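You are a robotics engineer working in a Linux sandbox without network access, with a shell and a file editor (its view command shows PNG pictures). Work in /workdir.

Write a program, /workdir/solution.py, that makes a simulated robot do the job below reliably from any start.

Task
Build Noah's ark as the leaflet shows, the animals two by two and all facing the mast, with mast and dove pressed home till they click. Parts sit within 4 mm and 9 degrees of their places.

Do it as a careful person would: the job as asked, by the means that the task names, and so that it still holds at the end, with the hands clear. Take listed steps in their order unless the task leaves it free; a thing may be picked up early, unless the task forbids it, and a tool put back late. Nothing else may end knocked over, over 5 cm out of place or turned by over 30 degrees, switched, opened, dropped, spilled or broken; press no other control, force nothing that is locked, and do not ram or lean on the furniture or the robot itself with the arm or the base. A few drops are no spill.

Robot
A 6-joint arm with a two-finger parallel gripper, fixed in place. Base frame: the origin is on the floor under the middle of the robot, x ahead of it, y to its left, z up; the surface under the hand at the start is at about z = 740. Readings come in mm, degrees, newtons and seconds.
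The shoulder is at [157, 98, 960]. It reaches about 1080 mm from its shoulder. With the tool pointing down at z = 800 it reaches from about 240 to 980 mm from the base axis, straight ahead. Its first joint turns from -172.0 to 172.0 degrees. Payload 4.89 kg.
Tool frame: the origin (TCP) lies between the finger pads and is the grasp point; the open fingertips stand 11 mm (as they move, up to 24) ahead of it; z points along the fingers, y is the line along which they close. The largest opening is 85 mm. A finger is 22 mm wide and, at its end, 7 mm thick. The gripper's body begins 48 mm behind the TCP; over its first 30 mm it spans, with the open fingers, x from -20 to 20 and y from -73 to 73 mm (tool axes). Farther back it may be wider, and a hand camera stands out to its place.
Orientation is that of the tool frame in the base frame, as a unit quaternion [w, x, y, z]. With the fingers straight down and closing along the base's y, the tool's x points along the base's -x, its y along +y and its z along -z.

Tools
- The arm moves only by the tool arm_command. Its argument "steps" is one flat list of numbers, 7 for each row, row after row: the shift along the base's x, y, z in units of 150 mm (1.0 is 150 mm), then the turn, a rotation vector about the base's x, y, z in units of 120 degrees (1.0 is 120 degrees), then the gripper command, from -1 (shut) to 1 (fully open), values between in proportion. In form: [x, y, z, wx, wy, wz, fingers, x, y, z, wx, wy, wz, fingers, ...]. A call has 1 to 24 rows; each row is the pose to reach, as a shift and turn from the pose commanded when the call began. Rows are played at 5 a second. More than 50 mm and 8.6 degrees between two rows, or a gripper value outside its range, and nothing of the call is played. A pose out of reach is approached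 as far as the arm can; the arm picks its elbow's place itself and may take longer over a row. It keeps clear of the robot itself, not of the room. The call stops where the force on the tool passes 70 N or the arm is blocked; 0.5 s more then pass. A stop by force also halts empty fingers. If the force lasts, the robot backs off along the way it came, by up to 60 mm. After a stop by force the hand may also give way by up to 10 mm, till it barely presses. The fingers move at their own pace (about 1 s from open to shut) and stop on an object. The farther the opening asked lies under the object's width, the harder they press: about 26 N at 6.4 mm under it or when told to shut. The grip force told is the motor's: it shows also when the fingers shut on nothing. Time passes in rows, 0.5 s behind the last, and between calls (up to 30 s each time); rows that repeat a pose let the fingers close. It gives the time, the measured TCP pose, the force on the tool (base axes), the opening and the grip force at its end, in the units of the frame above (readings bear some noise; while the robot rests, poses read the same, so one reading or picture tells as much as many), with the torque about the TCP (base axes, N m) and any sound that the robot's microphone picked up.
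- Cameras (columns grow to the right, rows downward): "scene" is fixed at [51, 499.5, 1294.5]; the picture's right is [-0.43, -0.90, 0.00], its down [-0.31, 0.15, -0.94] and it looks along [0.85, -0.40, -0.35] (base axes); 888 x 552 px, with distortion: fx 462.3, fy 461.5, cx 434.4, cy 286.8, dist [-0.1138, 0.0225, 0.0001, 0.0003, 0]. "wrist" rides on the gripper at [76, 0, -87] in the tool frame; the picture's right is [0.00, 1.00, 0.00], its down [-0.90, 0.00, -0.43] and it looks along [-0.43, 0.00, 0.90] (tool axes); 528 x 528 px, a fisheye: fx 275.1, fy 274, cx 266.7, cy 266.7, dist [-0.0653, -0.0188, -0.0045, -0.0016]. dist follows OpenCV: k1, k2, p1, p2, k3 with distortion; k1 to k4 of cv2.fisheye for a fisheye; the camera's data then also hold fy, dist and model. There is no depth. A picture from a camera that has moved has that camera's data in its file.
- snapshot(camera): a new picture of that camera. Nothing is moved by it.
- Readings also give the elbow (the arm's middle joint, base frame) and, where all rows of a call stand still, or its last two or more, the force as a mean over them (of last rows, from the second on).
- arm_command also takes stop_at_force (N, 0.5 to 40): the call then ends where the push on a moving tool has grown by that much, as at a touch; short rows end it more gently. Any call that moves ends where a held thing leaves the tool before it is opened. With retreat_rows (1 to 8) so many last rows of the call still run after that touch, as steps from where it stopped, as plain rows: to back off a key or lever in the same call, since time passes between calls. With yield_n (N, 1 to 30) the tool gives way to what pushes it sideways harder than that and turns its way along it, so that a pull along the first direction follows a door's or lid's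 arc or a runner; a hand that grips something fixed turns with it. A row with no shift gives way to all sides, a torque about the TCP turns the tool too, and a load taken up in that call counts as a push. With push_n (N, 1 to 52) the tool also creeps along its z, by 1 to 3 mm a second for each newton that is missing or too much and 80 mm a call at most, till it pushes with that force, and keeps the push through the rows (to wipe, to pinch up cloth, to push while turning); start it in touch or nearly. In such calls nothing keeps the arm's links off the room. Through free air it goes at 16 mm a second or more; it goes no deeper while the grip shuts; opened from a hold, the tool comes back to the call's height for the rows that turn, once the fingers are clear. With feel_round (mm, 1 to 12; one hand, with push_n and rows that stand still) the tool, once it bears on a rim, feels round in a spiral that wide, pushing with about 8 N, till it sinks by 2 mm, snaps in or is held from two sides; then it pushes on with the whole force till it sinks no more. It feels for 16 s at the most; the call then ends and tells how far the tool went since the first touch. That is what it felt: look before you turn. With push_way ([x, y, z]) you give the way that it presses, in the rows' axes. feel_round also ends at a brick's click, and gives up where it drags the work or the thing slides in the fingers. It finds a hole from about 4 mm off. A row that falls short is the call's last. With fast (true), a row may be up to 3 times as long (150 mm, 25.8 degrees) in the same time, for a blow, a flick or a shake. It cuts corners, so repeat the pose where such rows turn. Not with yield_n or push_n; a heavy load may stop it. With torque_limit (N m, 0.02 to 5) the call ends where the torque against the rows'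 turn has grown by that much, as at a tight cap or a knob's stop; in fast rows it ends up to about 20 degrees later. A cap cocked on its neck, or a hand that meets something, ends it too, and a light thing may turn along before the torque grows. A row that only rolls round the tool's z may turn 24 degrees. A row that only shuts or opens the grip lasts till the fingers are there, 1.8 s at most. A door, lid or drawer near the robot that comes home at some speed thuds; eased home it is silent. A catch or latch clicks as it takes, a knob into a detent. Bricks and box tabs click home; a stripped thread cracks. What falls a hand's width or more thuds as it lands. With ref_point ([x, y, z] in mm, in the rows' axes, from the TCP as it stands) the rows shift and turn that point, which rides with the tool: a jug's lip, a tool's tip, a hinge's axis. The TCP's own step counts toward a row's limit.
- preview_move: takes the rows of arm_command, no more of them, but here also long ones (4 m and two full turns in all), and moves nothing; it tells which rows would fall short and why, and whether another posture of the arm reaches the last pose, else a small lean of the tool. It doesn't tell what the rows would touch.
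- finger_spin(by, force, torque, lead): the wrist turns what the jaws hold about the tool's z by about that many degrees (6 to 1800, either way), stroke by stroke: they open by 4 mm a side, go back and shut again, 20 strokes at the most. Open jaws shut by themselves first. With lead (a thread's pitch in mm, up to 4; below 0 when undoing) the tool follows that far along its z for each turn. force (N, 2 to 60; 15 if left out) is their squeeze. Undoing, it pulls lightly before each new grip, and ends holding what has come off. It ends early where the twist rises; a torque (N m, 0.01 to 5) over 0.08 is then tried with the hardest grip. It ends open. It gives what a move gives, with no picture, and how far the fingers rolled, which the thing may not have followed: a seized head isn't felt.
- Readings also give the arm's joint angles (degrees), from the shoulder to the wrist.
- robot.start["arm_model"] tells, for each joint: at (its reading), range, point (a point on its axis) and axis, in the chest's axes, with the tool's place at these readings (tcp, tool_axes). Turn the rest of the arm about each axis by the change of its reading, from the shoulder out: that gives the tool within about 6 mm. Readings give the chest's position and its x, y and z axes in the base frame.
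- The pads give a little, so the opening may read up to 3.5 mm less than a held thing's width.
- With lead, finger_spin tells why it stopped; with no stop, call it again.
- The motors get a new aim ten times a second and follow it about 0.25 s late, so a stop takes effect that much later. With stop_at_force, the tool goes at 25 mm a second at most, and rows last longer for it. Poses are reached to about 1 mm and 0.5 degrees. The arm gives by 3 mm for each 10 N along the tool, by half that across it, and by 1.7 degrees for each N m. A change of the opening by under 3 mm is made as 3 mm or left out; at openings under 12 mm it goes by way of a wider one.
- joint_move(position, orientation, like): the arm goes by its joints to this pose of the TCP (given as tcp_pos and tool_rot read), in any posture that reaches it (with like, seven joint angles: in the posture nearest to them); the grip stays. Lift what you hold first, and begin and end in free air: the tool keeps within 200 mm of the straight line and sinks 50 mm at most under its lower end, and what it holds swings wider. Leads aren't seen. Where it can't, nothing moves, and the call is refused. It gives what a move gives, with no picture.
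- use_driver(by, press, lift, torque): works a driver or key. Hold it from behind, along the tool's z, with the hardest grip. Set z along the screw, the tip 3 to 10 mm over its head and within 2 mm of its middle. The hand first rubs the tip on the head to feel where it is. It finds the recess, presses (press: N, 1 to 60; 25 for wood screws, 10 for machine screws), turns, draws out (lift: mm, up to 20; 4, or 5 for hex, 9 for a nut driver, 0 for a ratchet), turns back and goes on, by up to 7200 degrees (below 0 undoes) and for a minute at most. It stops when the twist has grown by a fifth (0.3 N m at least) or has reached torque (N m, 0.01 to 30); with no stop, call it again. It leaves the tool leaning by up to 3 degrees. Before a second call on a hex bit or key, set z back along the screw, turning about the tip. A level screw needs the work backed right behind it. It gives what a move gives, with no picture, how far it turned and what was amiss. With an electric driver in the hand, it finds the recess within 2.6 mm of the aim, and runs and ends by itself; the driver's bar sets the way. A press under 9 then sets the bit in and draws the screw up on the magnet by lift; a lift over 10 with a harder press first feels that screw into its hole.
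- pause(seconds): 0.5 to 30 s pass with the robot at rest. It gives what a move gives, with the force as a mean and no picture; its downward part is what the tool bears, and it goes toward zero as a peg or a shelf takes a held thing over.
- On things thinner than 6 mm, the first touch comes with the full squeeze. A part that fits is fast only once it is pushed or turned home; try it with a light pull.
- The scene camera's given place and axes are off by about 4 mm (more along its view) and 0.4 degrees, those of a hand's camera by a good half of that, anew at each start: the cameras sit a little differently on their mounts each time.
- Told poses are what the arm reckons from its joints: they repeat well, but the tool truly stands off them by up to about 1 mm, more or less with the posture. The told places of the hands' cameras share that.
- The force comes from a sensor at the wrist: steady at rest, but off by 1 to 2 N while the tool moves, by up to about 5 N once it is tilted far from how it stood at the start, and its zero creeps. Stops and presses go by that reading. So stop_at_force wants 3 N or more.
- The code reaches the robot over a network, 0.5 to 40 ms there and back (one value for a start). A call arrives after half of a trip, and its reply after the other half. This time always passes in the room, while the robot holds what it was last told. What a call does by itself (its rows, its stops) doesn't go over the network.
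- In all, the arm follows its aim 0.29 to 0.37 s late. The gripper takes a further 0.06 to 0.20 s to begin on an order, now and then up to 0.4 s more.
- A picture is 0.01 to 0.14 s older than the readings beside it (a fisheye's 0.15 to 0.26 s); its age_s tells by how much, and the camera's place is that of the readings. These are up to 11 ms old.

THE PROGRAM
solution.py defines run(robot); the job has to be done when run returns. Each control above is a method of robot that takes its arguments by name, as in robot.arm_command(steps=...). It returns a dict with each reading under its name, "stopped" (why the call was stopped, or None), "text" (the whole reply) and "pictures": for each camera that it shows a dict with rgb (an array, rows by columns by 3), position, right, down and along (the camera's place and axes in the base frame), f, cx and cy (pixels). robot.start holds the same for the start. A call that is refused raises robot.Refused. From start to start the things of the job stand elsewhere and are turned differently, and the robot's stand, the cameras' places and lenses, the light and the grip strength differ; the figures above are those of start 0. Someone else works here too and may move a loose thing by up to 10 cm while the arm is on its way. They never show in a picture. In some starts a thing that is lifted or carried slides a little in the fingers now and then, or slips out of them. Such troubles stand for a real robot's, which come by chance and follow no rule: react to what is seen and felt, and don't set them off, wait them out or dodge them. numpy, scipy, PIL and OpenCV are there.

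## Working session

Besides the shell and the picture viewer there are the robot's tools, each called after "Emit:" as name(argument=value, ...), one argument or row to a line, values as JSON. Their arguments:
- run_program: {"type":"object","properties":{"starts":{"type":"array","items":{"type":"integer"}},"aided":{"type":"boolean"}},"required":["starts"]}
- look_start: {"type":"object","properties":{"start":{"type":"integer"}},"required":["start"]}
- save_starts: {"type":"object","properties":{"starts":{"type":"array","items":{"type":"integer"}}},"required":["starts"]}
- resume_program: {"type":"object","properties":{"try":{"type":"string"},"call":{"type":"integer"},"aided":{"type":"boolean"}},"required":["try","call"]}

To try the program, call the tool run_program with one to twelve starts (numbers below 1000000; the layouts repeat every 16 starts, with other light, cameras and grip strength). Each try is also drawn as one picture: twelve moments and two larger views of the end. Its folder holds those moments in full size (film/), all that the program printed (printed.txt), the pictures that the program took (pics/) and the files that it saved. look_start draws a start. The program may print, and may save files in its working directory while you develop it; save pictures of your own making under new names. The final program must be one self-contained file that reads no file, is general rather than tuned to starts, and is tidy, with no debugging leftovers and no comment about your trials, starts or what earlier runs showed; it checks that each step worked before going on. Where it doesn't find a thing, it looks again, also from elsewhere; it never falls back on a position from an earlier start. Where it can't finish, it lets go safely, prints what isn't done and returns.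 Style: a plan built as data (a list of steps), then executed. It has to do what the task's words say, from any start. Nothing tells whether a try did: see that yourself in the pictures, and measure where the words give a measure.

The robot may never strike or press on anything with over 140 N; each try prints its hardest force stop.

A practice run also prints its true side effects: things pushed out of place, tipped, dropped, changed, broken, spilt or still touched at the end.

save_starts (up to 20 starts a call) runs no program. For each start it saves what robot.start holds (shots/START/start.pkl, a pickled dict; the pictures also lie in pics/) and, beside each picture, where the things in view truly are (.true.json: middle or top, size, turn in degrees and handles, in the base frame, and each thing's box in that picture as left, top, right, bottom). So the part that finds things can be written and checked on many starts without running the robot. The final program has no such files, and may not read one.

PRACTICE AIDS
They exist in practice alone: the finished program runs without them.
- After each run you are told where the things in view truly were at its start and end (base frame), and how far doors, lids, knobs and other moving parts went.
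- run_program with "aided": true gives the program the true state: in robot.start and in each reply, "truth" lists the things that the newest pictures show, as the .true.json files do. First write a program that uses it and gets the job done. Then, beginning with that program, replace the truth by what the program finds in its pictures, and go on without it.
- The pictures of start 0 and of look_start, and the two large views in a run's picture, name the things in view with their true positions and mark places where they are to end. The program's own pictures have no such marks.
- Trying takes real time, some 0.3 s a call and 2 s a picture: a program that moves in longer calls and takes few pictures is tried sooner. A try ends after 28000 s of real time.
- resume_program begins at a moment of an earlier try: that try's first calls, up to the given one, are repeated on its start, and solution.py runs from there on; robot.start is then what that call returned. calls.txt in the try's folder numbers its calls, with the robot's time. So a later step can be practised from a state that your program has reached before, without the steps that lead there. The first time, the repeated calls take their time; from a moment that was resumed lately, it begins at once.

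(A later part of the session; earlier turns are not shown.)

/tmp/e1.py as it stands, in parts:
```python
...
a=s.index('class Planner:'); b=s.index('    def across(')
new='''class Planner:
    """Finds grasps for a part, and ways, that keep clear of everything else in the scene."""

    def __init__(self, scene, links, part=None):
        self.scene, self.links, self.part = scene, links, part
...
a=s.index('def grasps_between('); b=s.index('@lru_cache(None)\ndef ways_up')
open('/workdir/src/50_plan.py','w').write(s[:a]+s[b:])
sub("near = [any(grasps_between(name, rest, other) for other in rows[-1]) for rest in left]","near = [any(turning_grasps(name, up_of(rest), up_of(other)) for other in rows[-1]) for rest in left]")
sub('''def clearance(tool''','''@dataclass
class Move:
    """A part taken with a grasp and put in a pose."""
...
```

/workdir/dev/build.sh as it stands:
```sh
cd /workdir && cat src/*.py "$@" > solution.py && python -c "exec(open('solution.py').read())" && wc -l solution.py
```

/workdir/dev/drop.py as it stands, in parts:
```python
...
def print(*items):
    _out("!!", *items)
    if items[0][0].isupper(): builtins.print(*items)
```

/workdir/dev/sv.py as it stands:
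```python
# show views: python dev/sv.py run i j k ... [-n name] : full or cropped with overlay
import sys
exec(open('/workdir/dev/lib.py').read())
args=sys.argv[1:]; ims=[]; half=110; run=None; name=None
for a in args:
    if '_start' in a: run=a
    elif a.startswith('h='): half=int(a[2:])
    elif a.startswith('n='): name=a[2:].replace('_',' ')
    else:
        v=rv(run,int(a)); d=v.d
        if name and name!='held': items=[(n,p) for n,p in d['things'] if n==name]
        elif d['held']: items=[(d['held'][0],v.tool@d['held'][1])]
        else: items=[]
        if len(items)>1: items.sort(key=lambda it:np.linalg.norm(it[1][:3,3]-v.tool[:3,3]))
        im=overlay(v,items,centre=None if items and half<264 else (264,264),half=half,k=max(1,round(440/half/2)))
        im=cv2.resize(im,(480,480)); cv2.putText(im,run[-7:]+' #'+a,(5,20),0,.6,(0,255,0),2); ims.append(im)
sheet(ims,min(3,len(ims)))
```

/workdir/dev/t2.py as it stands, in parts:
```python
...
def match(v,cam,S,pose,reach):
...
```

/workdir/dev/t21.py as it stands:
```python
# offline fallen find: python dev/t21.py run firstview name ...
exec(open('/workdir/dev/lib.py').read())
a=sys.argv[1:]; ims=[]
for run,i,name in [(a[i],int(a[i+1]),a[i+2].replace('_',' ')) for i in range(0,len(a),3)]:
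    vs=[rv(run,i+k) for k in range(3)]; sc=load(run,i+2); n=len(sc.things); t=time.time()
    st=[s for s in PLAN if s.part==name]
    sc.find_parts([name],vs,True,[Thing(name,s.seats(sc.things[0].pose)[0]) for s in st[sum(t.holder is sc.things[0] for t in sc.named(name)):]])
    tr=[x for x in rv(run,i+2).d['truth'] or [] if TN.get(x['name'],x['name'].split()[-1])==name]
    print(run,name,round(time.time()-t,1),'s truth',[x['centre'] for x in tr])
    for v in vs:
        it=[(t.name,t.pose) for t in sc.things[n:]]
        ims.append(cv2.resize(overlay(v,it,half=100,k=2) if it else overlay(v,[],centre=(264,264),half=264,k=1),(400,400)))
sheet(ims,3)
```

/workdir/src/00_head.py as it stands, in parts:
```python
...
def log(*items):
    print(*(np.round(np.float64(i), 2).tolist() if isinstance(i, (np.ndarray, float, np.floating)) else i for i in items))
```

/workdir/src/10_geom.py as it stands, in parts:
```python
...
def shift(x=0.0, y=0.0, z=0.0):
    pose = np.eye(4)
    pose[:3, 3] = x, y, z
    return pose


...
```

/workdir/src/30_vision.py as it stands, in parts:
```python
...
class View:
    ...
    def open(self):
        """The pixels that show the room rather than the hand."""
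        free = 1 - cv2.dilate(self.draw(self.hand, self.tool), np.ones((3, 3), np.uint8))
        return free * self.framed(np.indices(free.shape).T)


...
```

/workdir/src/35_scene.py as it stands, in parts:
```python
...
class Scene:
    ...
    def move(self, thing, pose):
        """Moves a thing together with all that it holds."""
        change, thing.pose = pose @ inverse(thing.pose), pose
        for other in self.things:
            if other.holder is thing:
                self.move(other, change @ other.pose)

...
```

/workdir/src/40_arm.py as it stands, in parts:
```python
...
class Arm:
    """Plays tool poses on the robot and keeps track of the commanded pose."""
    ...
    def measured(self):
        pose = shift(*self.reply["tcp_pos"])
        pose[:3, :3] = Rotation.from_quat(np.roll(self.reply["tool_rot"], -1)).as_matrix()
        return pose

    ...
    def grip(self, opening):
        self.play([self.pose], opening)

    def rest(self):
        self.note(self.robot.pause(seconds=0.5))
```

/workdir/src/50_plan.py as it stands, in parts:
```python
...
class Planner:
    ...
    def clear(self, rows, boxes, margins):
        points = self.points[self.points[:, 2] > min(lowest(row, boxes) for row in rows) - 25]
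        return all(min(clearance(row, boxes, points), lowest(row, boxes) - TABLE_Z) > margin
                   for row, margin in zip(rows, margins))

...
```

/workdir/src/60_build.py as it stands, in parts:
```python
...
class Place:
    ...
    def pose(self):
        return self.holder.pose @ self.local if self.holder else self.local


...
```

```bash
cd /workdir && cat > dev/dr.py <<'EOF'
# per-episode digest of a run's logs: only episodes with troubles; successful recoveries are one line
import sys,glob,re
def short(l):
    l=re.sub(r'(-?\d+\.\d+)',lambda m:(str(round(float(m[1]))) if abs(float(m[1]))>=3 else ('%.2g'%(float(m[1])+0.0))),l)
    l=l.replace(', ',',').replace('-0,','0,').replace('-0]','0]')
    m=re.match(r'(.*) t \S+ grasp \S+ (\S+) (\S+) (\S+) (\S+) (True|False)',l)
    if m: l=f"{m[1].split('#')[0]}:w{m[2]}c{m[3]}->"+('SEAT' if m[6]=='True' else m[4]+m[5])
    l=re.sub(r'(#\d+ )(#\d+ )+',r'\1.. ',l)
    return ' '.join(l.split())
good=bad=0
for f in sorted(glob.glob(f'/workdir/runs/{sys.argv[1]}*/log.txt')):
    print('==',f.split('/')[-2]); ep=[]; ok=[]
    L=open(f).read().split('\n'); L=L[next((i for i,l in enumerate(L) if ' t ' in l),0):]
    def flush(done):
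        global good,bad
        tr=[l for l in ep if '!!' in l]
        if tr and done and len(tr)==1 and len(sys.argv)<3: ok.append(tr[0].split('!! ')[1].split(':')[0]+('' if any('DROPPED' in l for l in ep) else '*')); good+=1
        elif tr:
            good+=done; bad+=not done
            out=[]
            for l in ep:
                v=re.match(r'(#\d+ )+',l); b=l[v.end():] if v else l
                if re.match(r'   (grip|feel|refit|pushed|ease|eyes|heard|in hand)|  stowed|flat|DROPPED',b) or 'not in the fingers' in b:
                    if v: out.append(short(v[0]))
                else: out.append(short(l))
            print('OK ' if done else 'FAIL ',' | '.join(out)[:1500])
        ep.clear()
    for l in L:
        ep.append(l)
        if 'no way to grasp' in l or 'not to be found' in l or 'Not in place' in l and len([x for x in ep if '!!' in x])>1: flush(False)
        elif re.match(r'.*placed',l):
            nxt=L[L.index(l)+1]
            if not re.match(r'(#\d+ ){2}(?!.*refit hull)|.*out of place|LOST',nxt): flush(True)
    print('recovered:',*ok)
print(good,bad)
EOF
python dev/dr.py 013
```

```text
== 013_start17
OK  gable:w6c0->SEAT | #39 LOST gable [310,460,777] | !! gable: it is not where it was seen | #40 .. | found gable [280,483,743] 60 [0,-1,0] 0.97 | gable:w76c13->[310,460,740][0,0,1] | #43 | #44 | gable:w6c0->SEAT | #45 | LOST gable [310,460,777] | !! gable: it is not where it was seen | #46 .. | found gable [335,447,743] 61 [0,1,0] 0.98 | gable:w76c13->[310,460,740][0,0,1] | #49 | #50 | gable:w6c0->SEAT | #51 | LOST gable [383,419,841] | #52 .. | found gable [310,459,779] 60 [0,0,1] 0.93 | gable:w6c0->SEAT | #55 | #56 | #57 | placed gable [0.18,0.19,0] 0.56
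FAIL  elephant:w14c0->SEAT | #84 | LOST elephant [683,225,841] | #85 .. found elephant [706,222,793] -40 [0,-1,0] 0.86 | !! elephant: there is no way to grasp it
OK  rainbow:w8c0->SEAT | #135 | LOST rainbow [806,234,841] | #136 .. | found rainbow [833,299,768] 146 [0,-0.92,0.4] 0.89 | rainbow:w21c9->[655,85,740][0,0,1] | #139 | STOP stopped in row 15: the held thing left the tool; the commanded pose is now the measured one 0 thud | LOST rainbow [655,85,806] | #140 .. | found rainbow [727,42,744] -105 [0,-1,0] 0.94 | rainbow:w21c13->[655,85,740][0,0,1] | #143 | #144 | rainbow:w8c0->SEAT | #145 | #146 | #147 | placed rainbow [0,0,0] 0 | #148 .. | placed rainbow [-0.94,-0.32,0.71] 0.12
recovered: gable* giraffe* lion ring roof* giraffe*
== 013_start18
FAIL  gable:w6c0->SEAT | #19 | LOST gable [628,363,841] | #20 .. | #23 .. | !! gable: it is not to be found
OK  giraffe:w14c0->SEAT | #34 | LOST giraffe [534,155,782] | !! giraffe: it is not where it was seen | #35 .. | found giraffe [535,155,782] -115 [0,0,1] 0.82 | giraffe:w14c0->SEAT | #38 | LOST giraffe [535,155,782] | !! giraffe: it is not where it was seen | #39 .. | found giraffe [535,155,782] -116 [0,0,1] 0.83 | giraffe:w14c0->SEAT | #42 | LOST giraffe [509,594,782] | !! giraffe: it is not where it was seen | #43 .. | found giraffe [509,594,782] 117 [0,0,1] 0.81 | giraffe:w14c0->SEAT | #46 | LOST giraffe [646,451,886] | #47 .. | found giraffe [636,570,751] -42 [0,-1,0.1] 0.89 | giraffe:w14c0->SEAT | #50 | #51 | #52 | placed giraffe [-0.65,-0.93,0.08] 2.6
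FAIL  !! giraffe: there is no way to grasp it
OK  elephant:w14c0->SEAT | #60 | LOST elephant [571,379,841] | #61 .. | found elephant [586,398,793] -56 [0,-1,0] 0.89 | elephant:w42c2.8->[571,209,747][0,-1,0] | #64 | met [0.3,-0.6,0.7] [1.1,0,16] | LOST elephant [586,398,793] | !! elephant: the fingers met something | #65 .. | found elephant [587,398,793] -56 [0,-1,0] 0.87 | elephant:w42c2.8->[571,209,747][0,-1,0] | #68 | met [-0.1,-0.6,1.6] [0.25,0.35,17] | LOST elephant [587,398,793] | !! elephant: the fingers met something | #69 .. | found elephant [586,398,793] -56 [0,-1,0] 0.88 | elephant:w42c2.8->[571,209,747][0,-1,0] | #72 | met [0.5,-0.9,0.1] [0.62,0.7,13] | LOST elephant [587,398,793] | !! elephant: the fingers met something | #73 .. | found elephant [587,398,793] -56 [0,-1,0] 0.86 | elephant:w42c2.8->[571,209,747][0,-1,0] | #76 | met [0,-0.6,0.7] [-0.07,-0.12,12] | LOST elephant [587,398,793] | !! elephant: the fingers met something | #77 .. | found elephant [586,398,793] -55 [0,-1,0] 0.87 | elephant:w42c2.8->[571,209,747][0,-1,0] | #80 | #81 | elephant:w42c8->[571,175,740][0,0,1] | #82 | #83 | elephant:w14c0->SEAT | #84 | #85 | #86 | placed elephant [-1.4,0.6,0.01] 1
recovered: elephant lion mast dove
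== 013_start19
FAIL  dove:w12c0->SEAT | #113 | LOST dove [782,190,957] | #114 .. found dove [747,165,755] 115 [-0.95,0,0.32] 0.74 | !! dove: there is no way to grasp it
recovered: gable roof giraffe* elephant lion mast rainbow
== 013_start20
OK  wall:w6c0->SEAT | #35 | LOST wall [316,705,928] | #36 .. | wall:w6c0->SEAT | #39 | LOST wall [256,509,765] | !! wall: the fingers missed it | #40 .. | found wall [316,704,760] -150 [0,0,1] 0.96 | wall:w6c0->SEAT | #43 | #44 | #45 | placed wall [-0.23,-0.26,0] 0.26
OK  roof:w10c0->SEAT | #46 | LOST roof [772,221,912] | #47 LOST purple doll [783,106,767] | #48 .. found purple doll [765,102,769] -0.56 [0,-0.01,1] 0.88 | found roof [835,136,792] 174 [-0.01,-0.41,0.91] 0.68 | roof:w10c0->SEAT | #50 | LOST roof [835,136,792] | !! roof: it is not where it was seen | #51 .. found roof [836,133,790] 173 [-0.01,-0.45,0.89] 0.81 | roof:w10c0->SEAT | #54 | met [-1.4,0.6,-0.3] [0.74,-0.17,13] | LOST roof [835,134,790] | !! roof: the fingers met something | #55 .. found roof [836,134,789] 174 [0,-0.48,0.88] 0.83 | roof:w10c0->SEAT | #58 | met [-1.2,0.3,-0.9] [0.04,-0.49,14] | LOST roof [836,133,789] | !! roof: the fingers met something | #59 .. found roof [836,133,786] 174 [0,-0.52,0.86] 0.95 | roof:w10c6->[875,90,740][0,0,1] | #62 | met [-0.9,0.2,-1.5] [-0.79,-0.08,19] | LOST roof [837,133,786] | !! roof: the fingers met something | #63 .. found roof [837,135,786] 174 [0,-0.52,0.86] 0.95 | roof:w10c6->[875,90,740][0,0,1] | #66 | met [-1,-0.2,-2] [0.26,-0.28,20] | LOST roof [837,134,786] | !! roof: the fingers met something | #67 .. found roof [838,142,789] 176 [0,-0.46,0.89] 0.82 | roof:w10c0->SEAT | #70 | met [-0.8,0.5,-1.1] [0.01,-0.4,13] | LOST roof [838,143,789] | !! roof: the fingers met something | #71 .. found roof [838,144,789] 176 [-0.01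,-0.45,0.89] 0.83 | roof:w10c0->SEAT | #74 | met [-0.9,0.4,-1.2] [0.64,-0.2,14] | LOST roof [838,144,789] | !! roof: the fingers met something | #75 .. found roof [839,146,790] 176 [-0.01,-0.45,0.89] 0.81 | roo
FAIL  !! sheep: there is no way to grasp it
recovered: wall giraffe* elephant sheep blue doll mast
== 013_start21
FAIL  gable:w6c0->SEAT | #23 | LOST gable [727,393,841] | #24 .. | #27 .. | found gable [1079,690,741] -153 [0.6,0.68,-0.42] 0.6 | !! gable: there is no way to grasp it
recovered: gable giraffe* sheep blue doll dove
== 013_start22
FAIL  lion:w14c0->[420,505,740][0,0,1] | #23 | #24 | elephant:w14c0->[745,191,740][0,0,1] | #25 | #26 | giraffe:w14c0->[237,706,740][0,0,1] | #27 | #28 | !! gable: there is no way to grasp it
FAIL  dove:w12c0->[585,360,740][0,0,1] | #36 | #37 | elephant:w14c0->[510,439,740][0,0,1] | #38 | #39 | purple doll:w20c0->[470,565,740][0,0,1] | #40 | #41 | elephant:w14c1.5->[645,359,740][0,0,1] | #42 | #43 | blue doll:w20c0->[495,510,740][0,0,1] | #44 | #45 | lion:w14c0->[495,625,740][0,0,1] | #46 | #47 | !! giraffe: there is no way to grasp it
OK  dove:w12c0->SEAT | #100 | LOST dove [660,338,957] | #101 .. found dove [520,475,749] 90 [-0.1,-0.98,-0.15] 0.88 | dove:w36c10->[475,485,740][0,0,1] | #104 | #105 | dove:w12c0->SEAT | #106 | !! dove: it has been moved | dove:w12c0->SEAT | #107 | #108 | #109 | placed dove [0.55,0.26,0] 0.36
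recovered: gable giraffe elephant lion
39 8
```

```bash
cd /workdir && grep -h "refit giraffe" runs/013*/log.txt | awk '{print $NF}' | tr '\n' ' '; echo; grep -h "refit giraffe" runs/009*/log.txt | awk '{print $NF}' | head -40| tr '\n' ' '; tail -50 runs/013_start17/log.txt | grep -B2 "out of place" | cut -c1-120;  timeout 100 python dev/sv.py 013_start18 h=130 n=giraffe 34 42 h=160 n=gable 21 013_start21 25 013_start18 h=264 n=elephant 64 013_start20 n=roof 62
```

```text
0.38 0.54 0.63 0.64 0.56 0.66 0.42 0.47 0.49 0.47 0.62 0.51 0.55 0.63 0.64 0.67 0.5 0.54 0.6 0.61 0.63 0.61 0.87 0.54 0.62 0.59 0.54 0.67 0.7 0.69 0.68 0.48 0.64 0.61 0.53 0.68 0.72 0.68 0.51 0.63 0.57 0.71 0.72 
0.98 0.78 0.82 0.83 0.85 0.78 0.95 0.77 0.76 0.81 0.8 0.82 0.92 0.95 0.87 0.84 0.87 0.83 0.9 0.81 0.8 0.79 0.81 0.78 0.86 0.82 0.86 0.79 0.88 0.83 0.9 0.81 0.84 0.89 0.83 0.79 0.89 0.81 0.89 0.82    refit roof [4.25, 0.1, 0.56] [0.28, -0.13, 0.49] 0.91
   placed roof [3.87, 0.55, 0.54] 0.66
!! roof: it is out of place
--
   refit giraffe [0.04, -0.3, 0.31] [0.01, 0.09, -1.25] 0.42
   placed giraffe [-0.19, 0.23, 0.03] 1.04
!! giraffe: it is out of place
```

View /workdir/v/a.jpg

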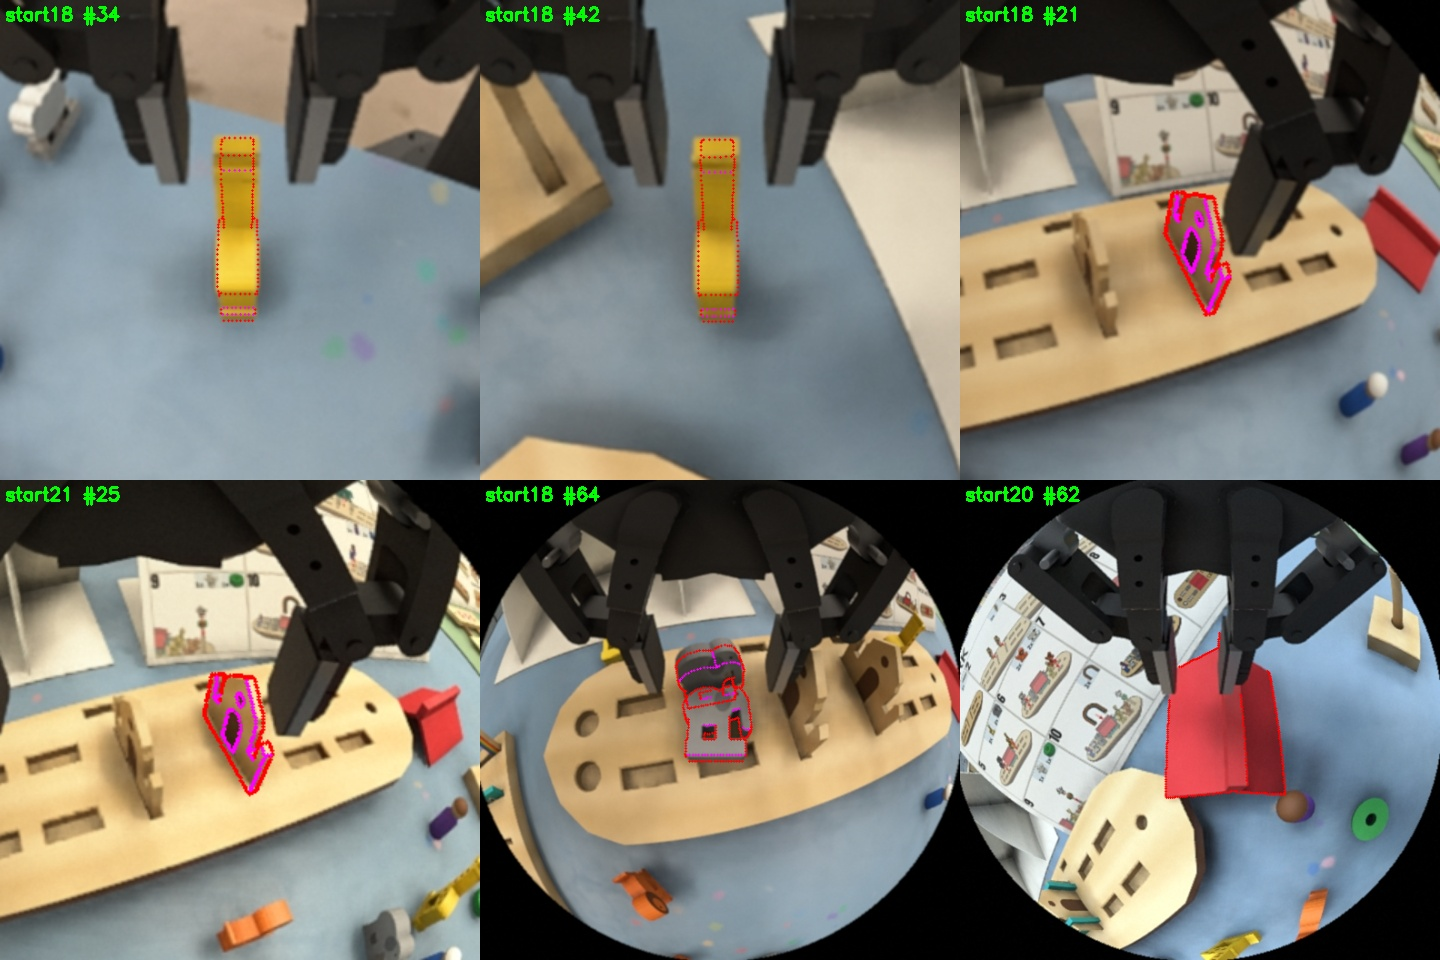

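```bash
cd /workdir && grep -n -B8 "sheep: there is no way" runs/013_start20/log.txt | cut -c1-100 | grep -E "#|found"; grep -n "found sheep" runs/013_start20/log.txt | cut -c1-100; timeout 100 python dev/sv.py 013_start17 h=264 n=none 87 013_start18 48 013_start19 115 013_start20 135 013_start22 27 47
```

```text
283-#129    refit sheep [0.54, 0.22, -0.0] [-0.0, -0.0, 0.74] 0.92
285-#130    in hand 1.2 0.85 [-0.03, -0.13, 4.39] [0.12, -3.1, 0.09] 0.74 False
288-#131    refit sheep [-0.03, -0.07, -0.0] [-0.16, -0.01, 0.04] 1.0
27:  found sheep [741.2, -66.86, 759.98] 99.19 [0.0, -0.0, 1.0] 0.82
28:  found sheep [469.31, 243.3, 760.0] -57.96 [0.0, -0.0, 1.0] 0.82
281:#126 #127 #128   found sheep [580.44, 401.88, 807.85] -26.81 [0.01, -0.01, 1.0] 0.76
```

View /workdir/v/a.jpg

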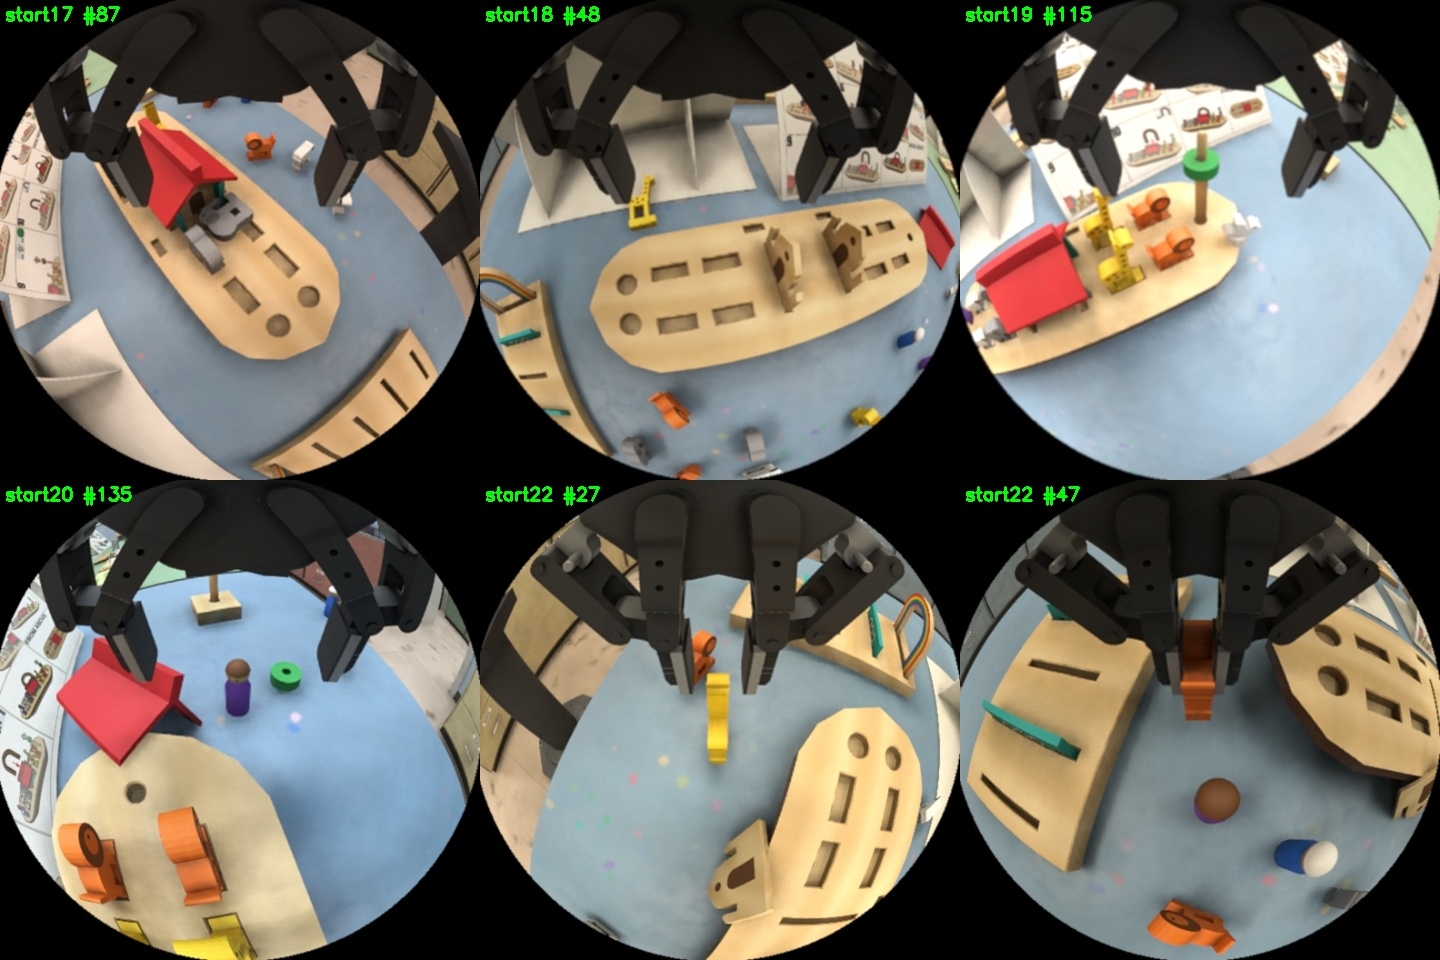

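```bash
cd /workdir && grep -n -A11 "^roof t" runs/013_start17/log.txt | cut -c1-170 | head -48;  grep -n -A5 "^gable t.* 76 " runs/013_start17/log.txt | cut -c1-150 | head -21; timeout 100 python dev/t21.py 013_start19 114 dove
```

```text
244:roof t 687.6 grasp [8.92, 0.0, 62.58] 10 14.75 [740.0, 5.0, 740.0] [0.0, 0.0, 1.0] False
245-#66    refit roof [1.02, 0.88, -0.0] [-0.0, 0.0, 0.13] 1.0
246-   grip 9.9 10 [-1.05, -3.22, -0.32] [0.29, 0.73, -0.03]
247-#67    in hand -15.18 0.65 [1.06, -0.11, -11.62] [-0.04, 5.35, 0.42] 0.96 True
248-   feel 0 0 True [-1.5, -2.6, 1.0] [-0.09, -0.09, 1.08]
249:roof t 718.0 grasp [-0.0, 0.0, 61.0] 10 0.0 [767.45, 187.89, 817.0] [-0.0, 0.0, 1.0] True
250-#68    refit roof [-1.63, -0.04, 0.0] [0.0, 0.0, -0.29] 0.97
251-   grip 9.9 10 [-0.92, -0.92, 0.48] [0.26, -0.4, -0.1]
252-#69    in hand 0.41 0.95 [0.82, -0.14, 1.98] [0.1, -0.11, 0.08] 0.93 False
253-   refit hull [-0.06, -0.23, 0.0] [0.0, -0.0, -0.06] 0.81
254-   feel 0 0 True [-1.0, -0.7, 0.2] [0.01, 0.19, 0.0]
255-#70    refit roof [-0.38, 0.43, -0.0] [-0.14, 0.21, 0.15] 0.99
256-   placed roof [-0.38, 0.43, -0.0] 0.29
257-giraffe t 741.0 grasp [2.0, 0.0, 57.49] 14 0.0 [851.46, 150.68, 775.89] [-0.0, 0.0, 1.0] True
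258-#71    refit giraffe [-1.14, 0.36, 0.0] [-0.0, 0.0, 0.17] 0.38
259-LOST giraffe [537.0, 81.22, 782.03]
260-!! giraffe: it is not where it was seen
183:gable t 443.8 grasp [-0.0, -16.24, 34.52] 76 12.87 [310.0, 460.0, 740.0] [0.0, 0.0, 1.0] False
184-#43    refit gable [-0.3, -0.0, 1.19] [-0.0, 0.01, 0.0] 0.9
185-   grip 76.0 76 [-0.35, -3.86, 0.8] [-0.1, -0.05, 0.19]
186-#44    in hand -0.09 0.87 [0.16, -0.12, -0.57] [0.05, 1.4, 0.12] 0.89 False
187-   feel 0 0 True [-0.8, -3.2, 1.1] [-0.83, 0.29, 1.12]
188-gable t 480.4 grasp [-0.0, 0.0, 60.44] 6 0.0 [739.93, 211.53, 776.05] [0.0, 0.0, 1.0] True
--
195:gable t 508.1 grasp [-0.0, 16.24, 34.52] 76 12.87 [310.0, 460.0, 740.0] [0.0, 0.0, 1.0] False
196-#49    refit gable [0.75, 0.0, 1.26] [-0.0, 0.16, -0.0] 0.9
197-   grip 76.0 76 [-0.99, 0.37, 3.73] [-0.29, 0.17, 0.48]
198-#50    in hand -0.41 0.89 [0.38, -0.18, -0.45] [-0.24, 0.28, -0.04] 0.87 False
199-   feel 0 0 True [-0.6, -4.0, 0.9] [-0.04, -0.25, 1.31]
200-gable t 537.2 grasp [-0.0, 0.0, 60.44] 6 0.0 [739.93, 211.53, 776.05] [0.0, 0.0, 1.0] True
  found dove [747.36, 165.33, 755.3] 114.65 [-0.95, -0.0, 0.32] 0.74
013_start19 dove 7.6 s truth []
```

View /workdir/v/a.jpg

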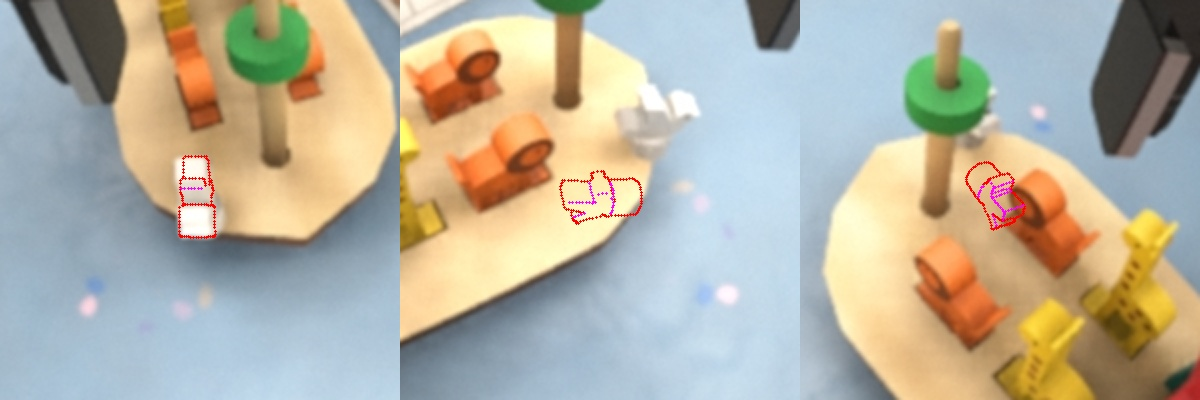

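```bash
cd /workdir && awk '$0 ~ /t=|s/ {print}' runs/013_start17/calls.txt | grep -nE " 4(6[5-9]|7[0-9]|8[0-3])\.[0-9]" | cut -c1-200; head -3 runs/013_start17/calls.txt | cut -c1-200
```

```text
262:262 470.2 s arm_command
263:263 471.9 s arm_command
264:264 472.9 s pause
265:265 472.9 s snapshot
266:266 475.6 s arm_command
267:267 476.8 s arm_command
268:268 477.8 s pause
269:269 478.8 s arm_command
270:270 480.4 s arm_command
271:271 481.3 s arm_command
1 3.9 s arm_command
2 4.9 s pause
3 4.9 s snapshot
```

```bash
cd /workdir && cat > dev/x1.py <<'EOF'

def run(robot):
    arm=Arm(robot); arm.opening=0
    def snap(n):
        arm.rest(); p=robot.snapshot(camera="wrist")["pictures"]["wrist"]; cv2.imwrite(f"x{n}.png",np.asarray(p["rgb"])[::-1,::-1,::-1]); print(n,arm.measured[:3,3],arm.force,arm.gap,arm.reply.get("heard"))
    snap(0); arm.grip(arm.gap+8); snap(1); arm.move(arm.pose@shift(z=-15),8); snap(2); arm.move(shift(z=60)@arm.pose,15); snap(3)
EOF
sh dev/build.sh dev/x1.py
```

```text
1867 solution.py
```

Emit:
resume_program(
  try="013_start17",
  call=266,
)

```text
start 17: the program ran to its end; ended at 483 s after 11 calls; force stops 0; side effects: none; picture: runs/014_start17/film.png
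truly, at the start (base frame, mm): ark hull middle [767.0, 189.0, 763.0], turned -41.0 degrees; cabin gable middle [421.0, 387.0, 782.0], turned -42.0 degrees; cabin wall middle [458.0, 428.0, 764.0], turned -42.0 degrees; cabin gable middle [495.0, 468.0, 782.0], turned -42.0 degrees; cabin wall middle [532.0, 509.0, 764.0], turned -42.0 degrees; cabin roof middle [1090.0, -67.0, 766.0], turned -55.0 degrees; wooden sheep middle [562.0, 152.0, 760.0], turned 94.0 degrees; wooden giraffe middle [708.0, 422.0, 782.0], turned 172.0 degrees; wooden lion middle [681.0, 79.0, 764.0], turned 20.0 degrees; wooden elephant middle [619.0, 15.0, 764.0], turned -28.0 degrees; wooden lion middle [789.0, -66.0, 764.0], turned -106.0 degrees; wooden elephant middle [497.0, 280.0, 764.0], turned -84.0 degrees; wooden sheep middle [616.0, 84.0, 760.0], turned -123.0 degrees; wooden giraffe middle [536.0, 82.0, 782.0], turned 104.0 degrees; blue peg doll middle [721.0, -85.0, 767.0], turned -43.0 degrees; purple peg doll middle [841.0, -129.0, 767.0], turned 12.0 degrees
truly, at the end (base frame, mm): ark hull middle [767.0, 189.0, 763.0], turned -41.0 degrees; cabin gable middle [335.0, 448.0, 743.0], turned -119.0 degrees; cabin wall middle [459.0, 428.0, 764.0], turned -42.0 degrees; cabin gable middle [794.0, 166.0, 813.0], turned 50.0 degrees; cabin wall middle [533.0, 509.0, 764.0], turned -42.0 degrees; cabin roof middle [1090.0, -67.0, 766.0], turned -55.0 degrees; wooden sheep middle [562.0, 152.0, 760.0], turned 94.0 degrees; wooden giraffe middle [708.0, 422.0, 782.0], turned 172.0 degrees; wooden lion middle [681.0, 79.0, 764.0], turned 20.0 degrees; wooden elephant middle [619.0, 15.0, 764.0], turned -28.0 degrees; wooden lion middle [789.0, -66.0, 764.0], turned -106.0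 degrees; wooden elephant middle [497.0, 280.0, 764.0], turned -84.0 degrees; wooden sheep middle [616.0, 84.0, 760.0], turned -123.0 degrees; wooden giraffe middle [536.0, 82.0, 782.0], turned 104.0 degrees; blue peg doll middle [721.0, -85.0, 767.0], turned -43.0 degrees; purple peg doll middle [841.0, -129.0, 767.0], turned 12.0 degrees
0 [296.4 468.8 775.9] [-0.63 -3.53  0.58] 76.0 None
1 [296.4 468.8 775.9] [-0.61 -3.54  0.11] 84.8 None
2 [286.9 474.2 786.1] [-0.83 -4.01 -0.43] 84.8 None
3 [286.8 474.1 846.1] [-0.78 -4.4  -0.41] 84.8 None
```

```bash
cd /workdir && python -c "
import cv2,numpy as np,glob
d=sorted(glob.glob('runs/014*'))[0]
cv2.imwrite('v/a.jpg',cv2.resize(np.hstack([cv2.imread(f'{d}/x{i}.png')[:400,64:464] for i in range(4)]),None,fx=.9,fy=.9))"
```

```text
(no output)
```

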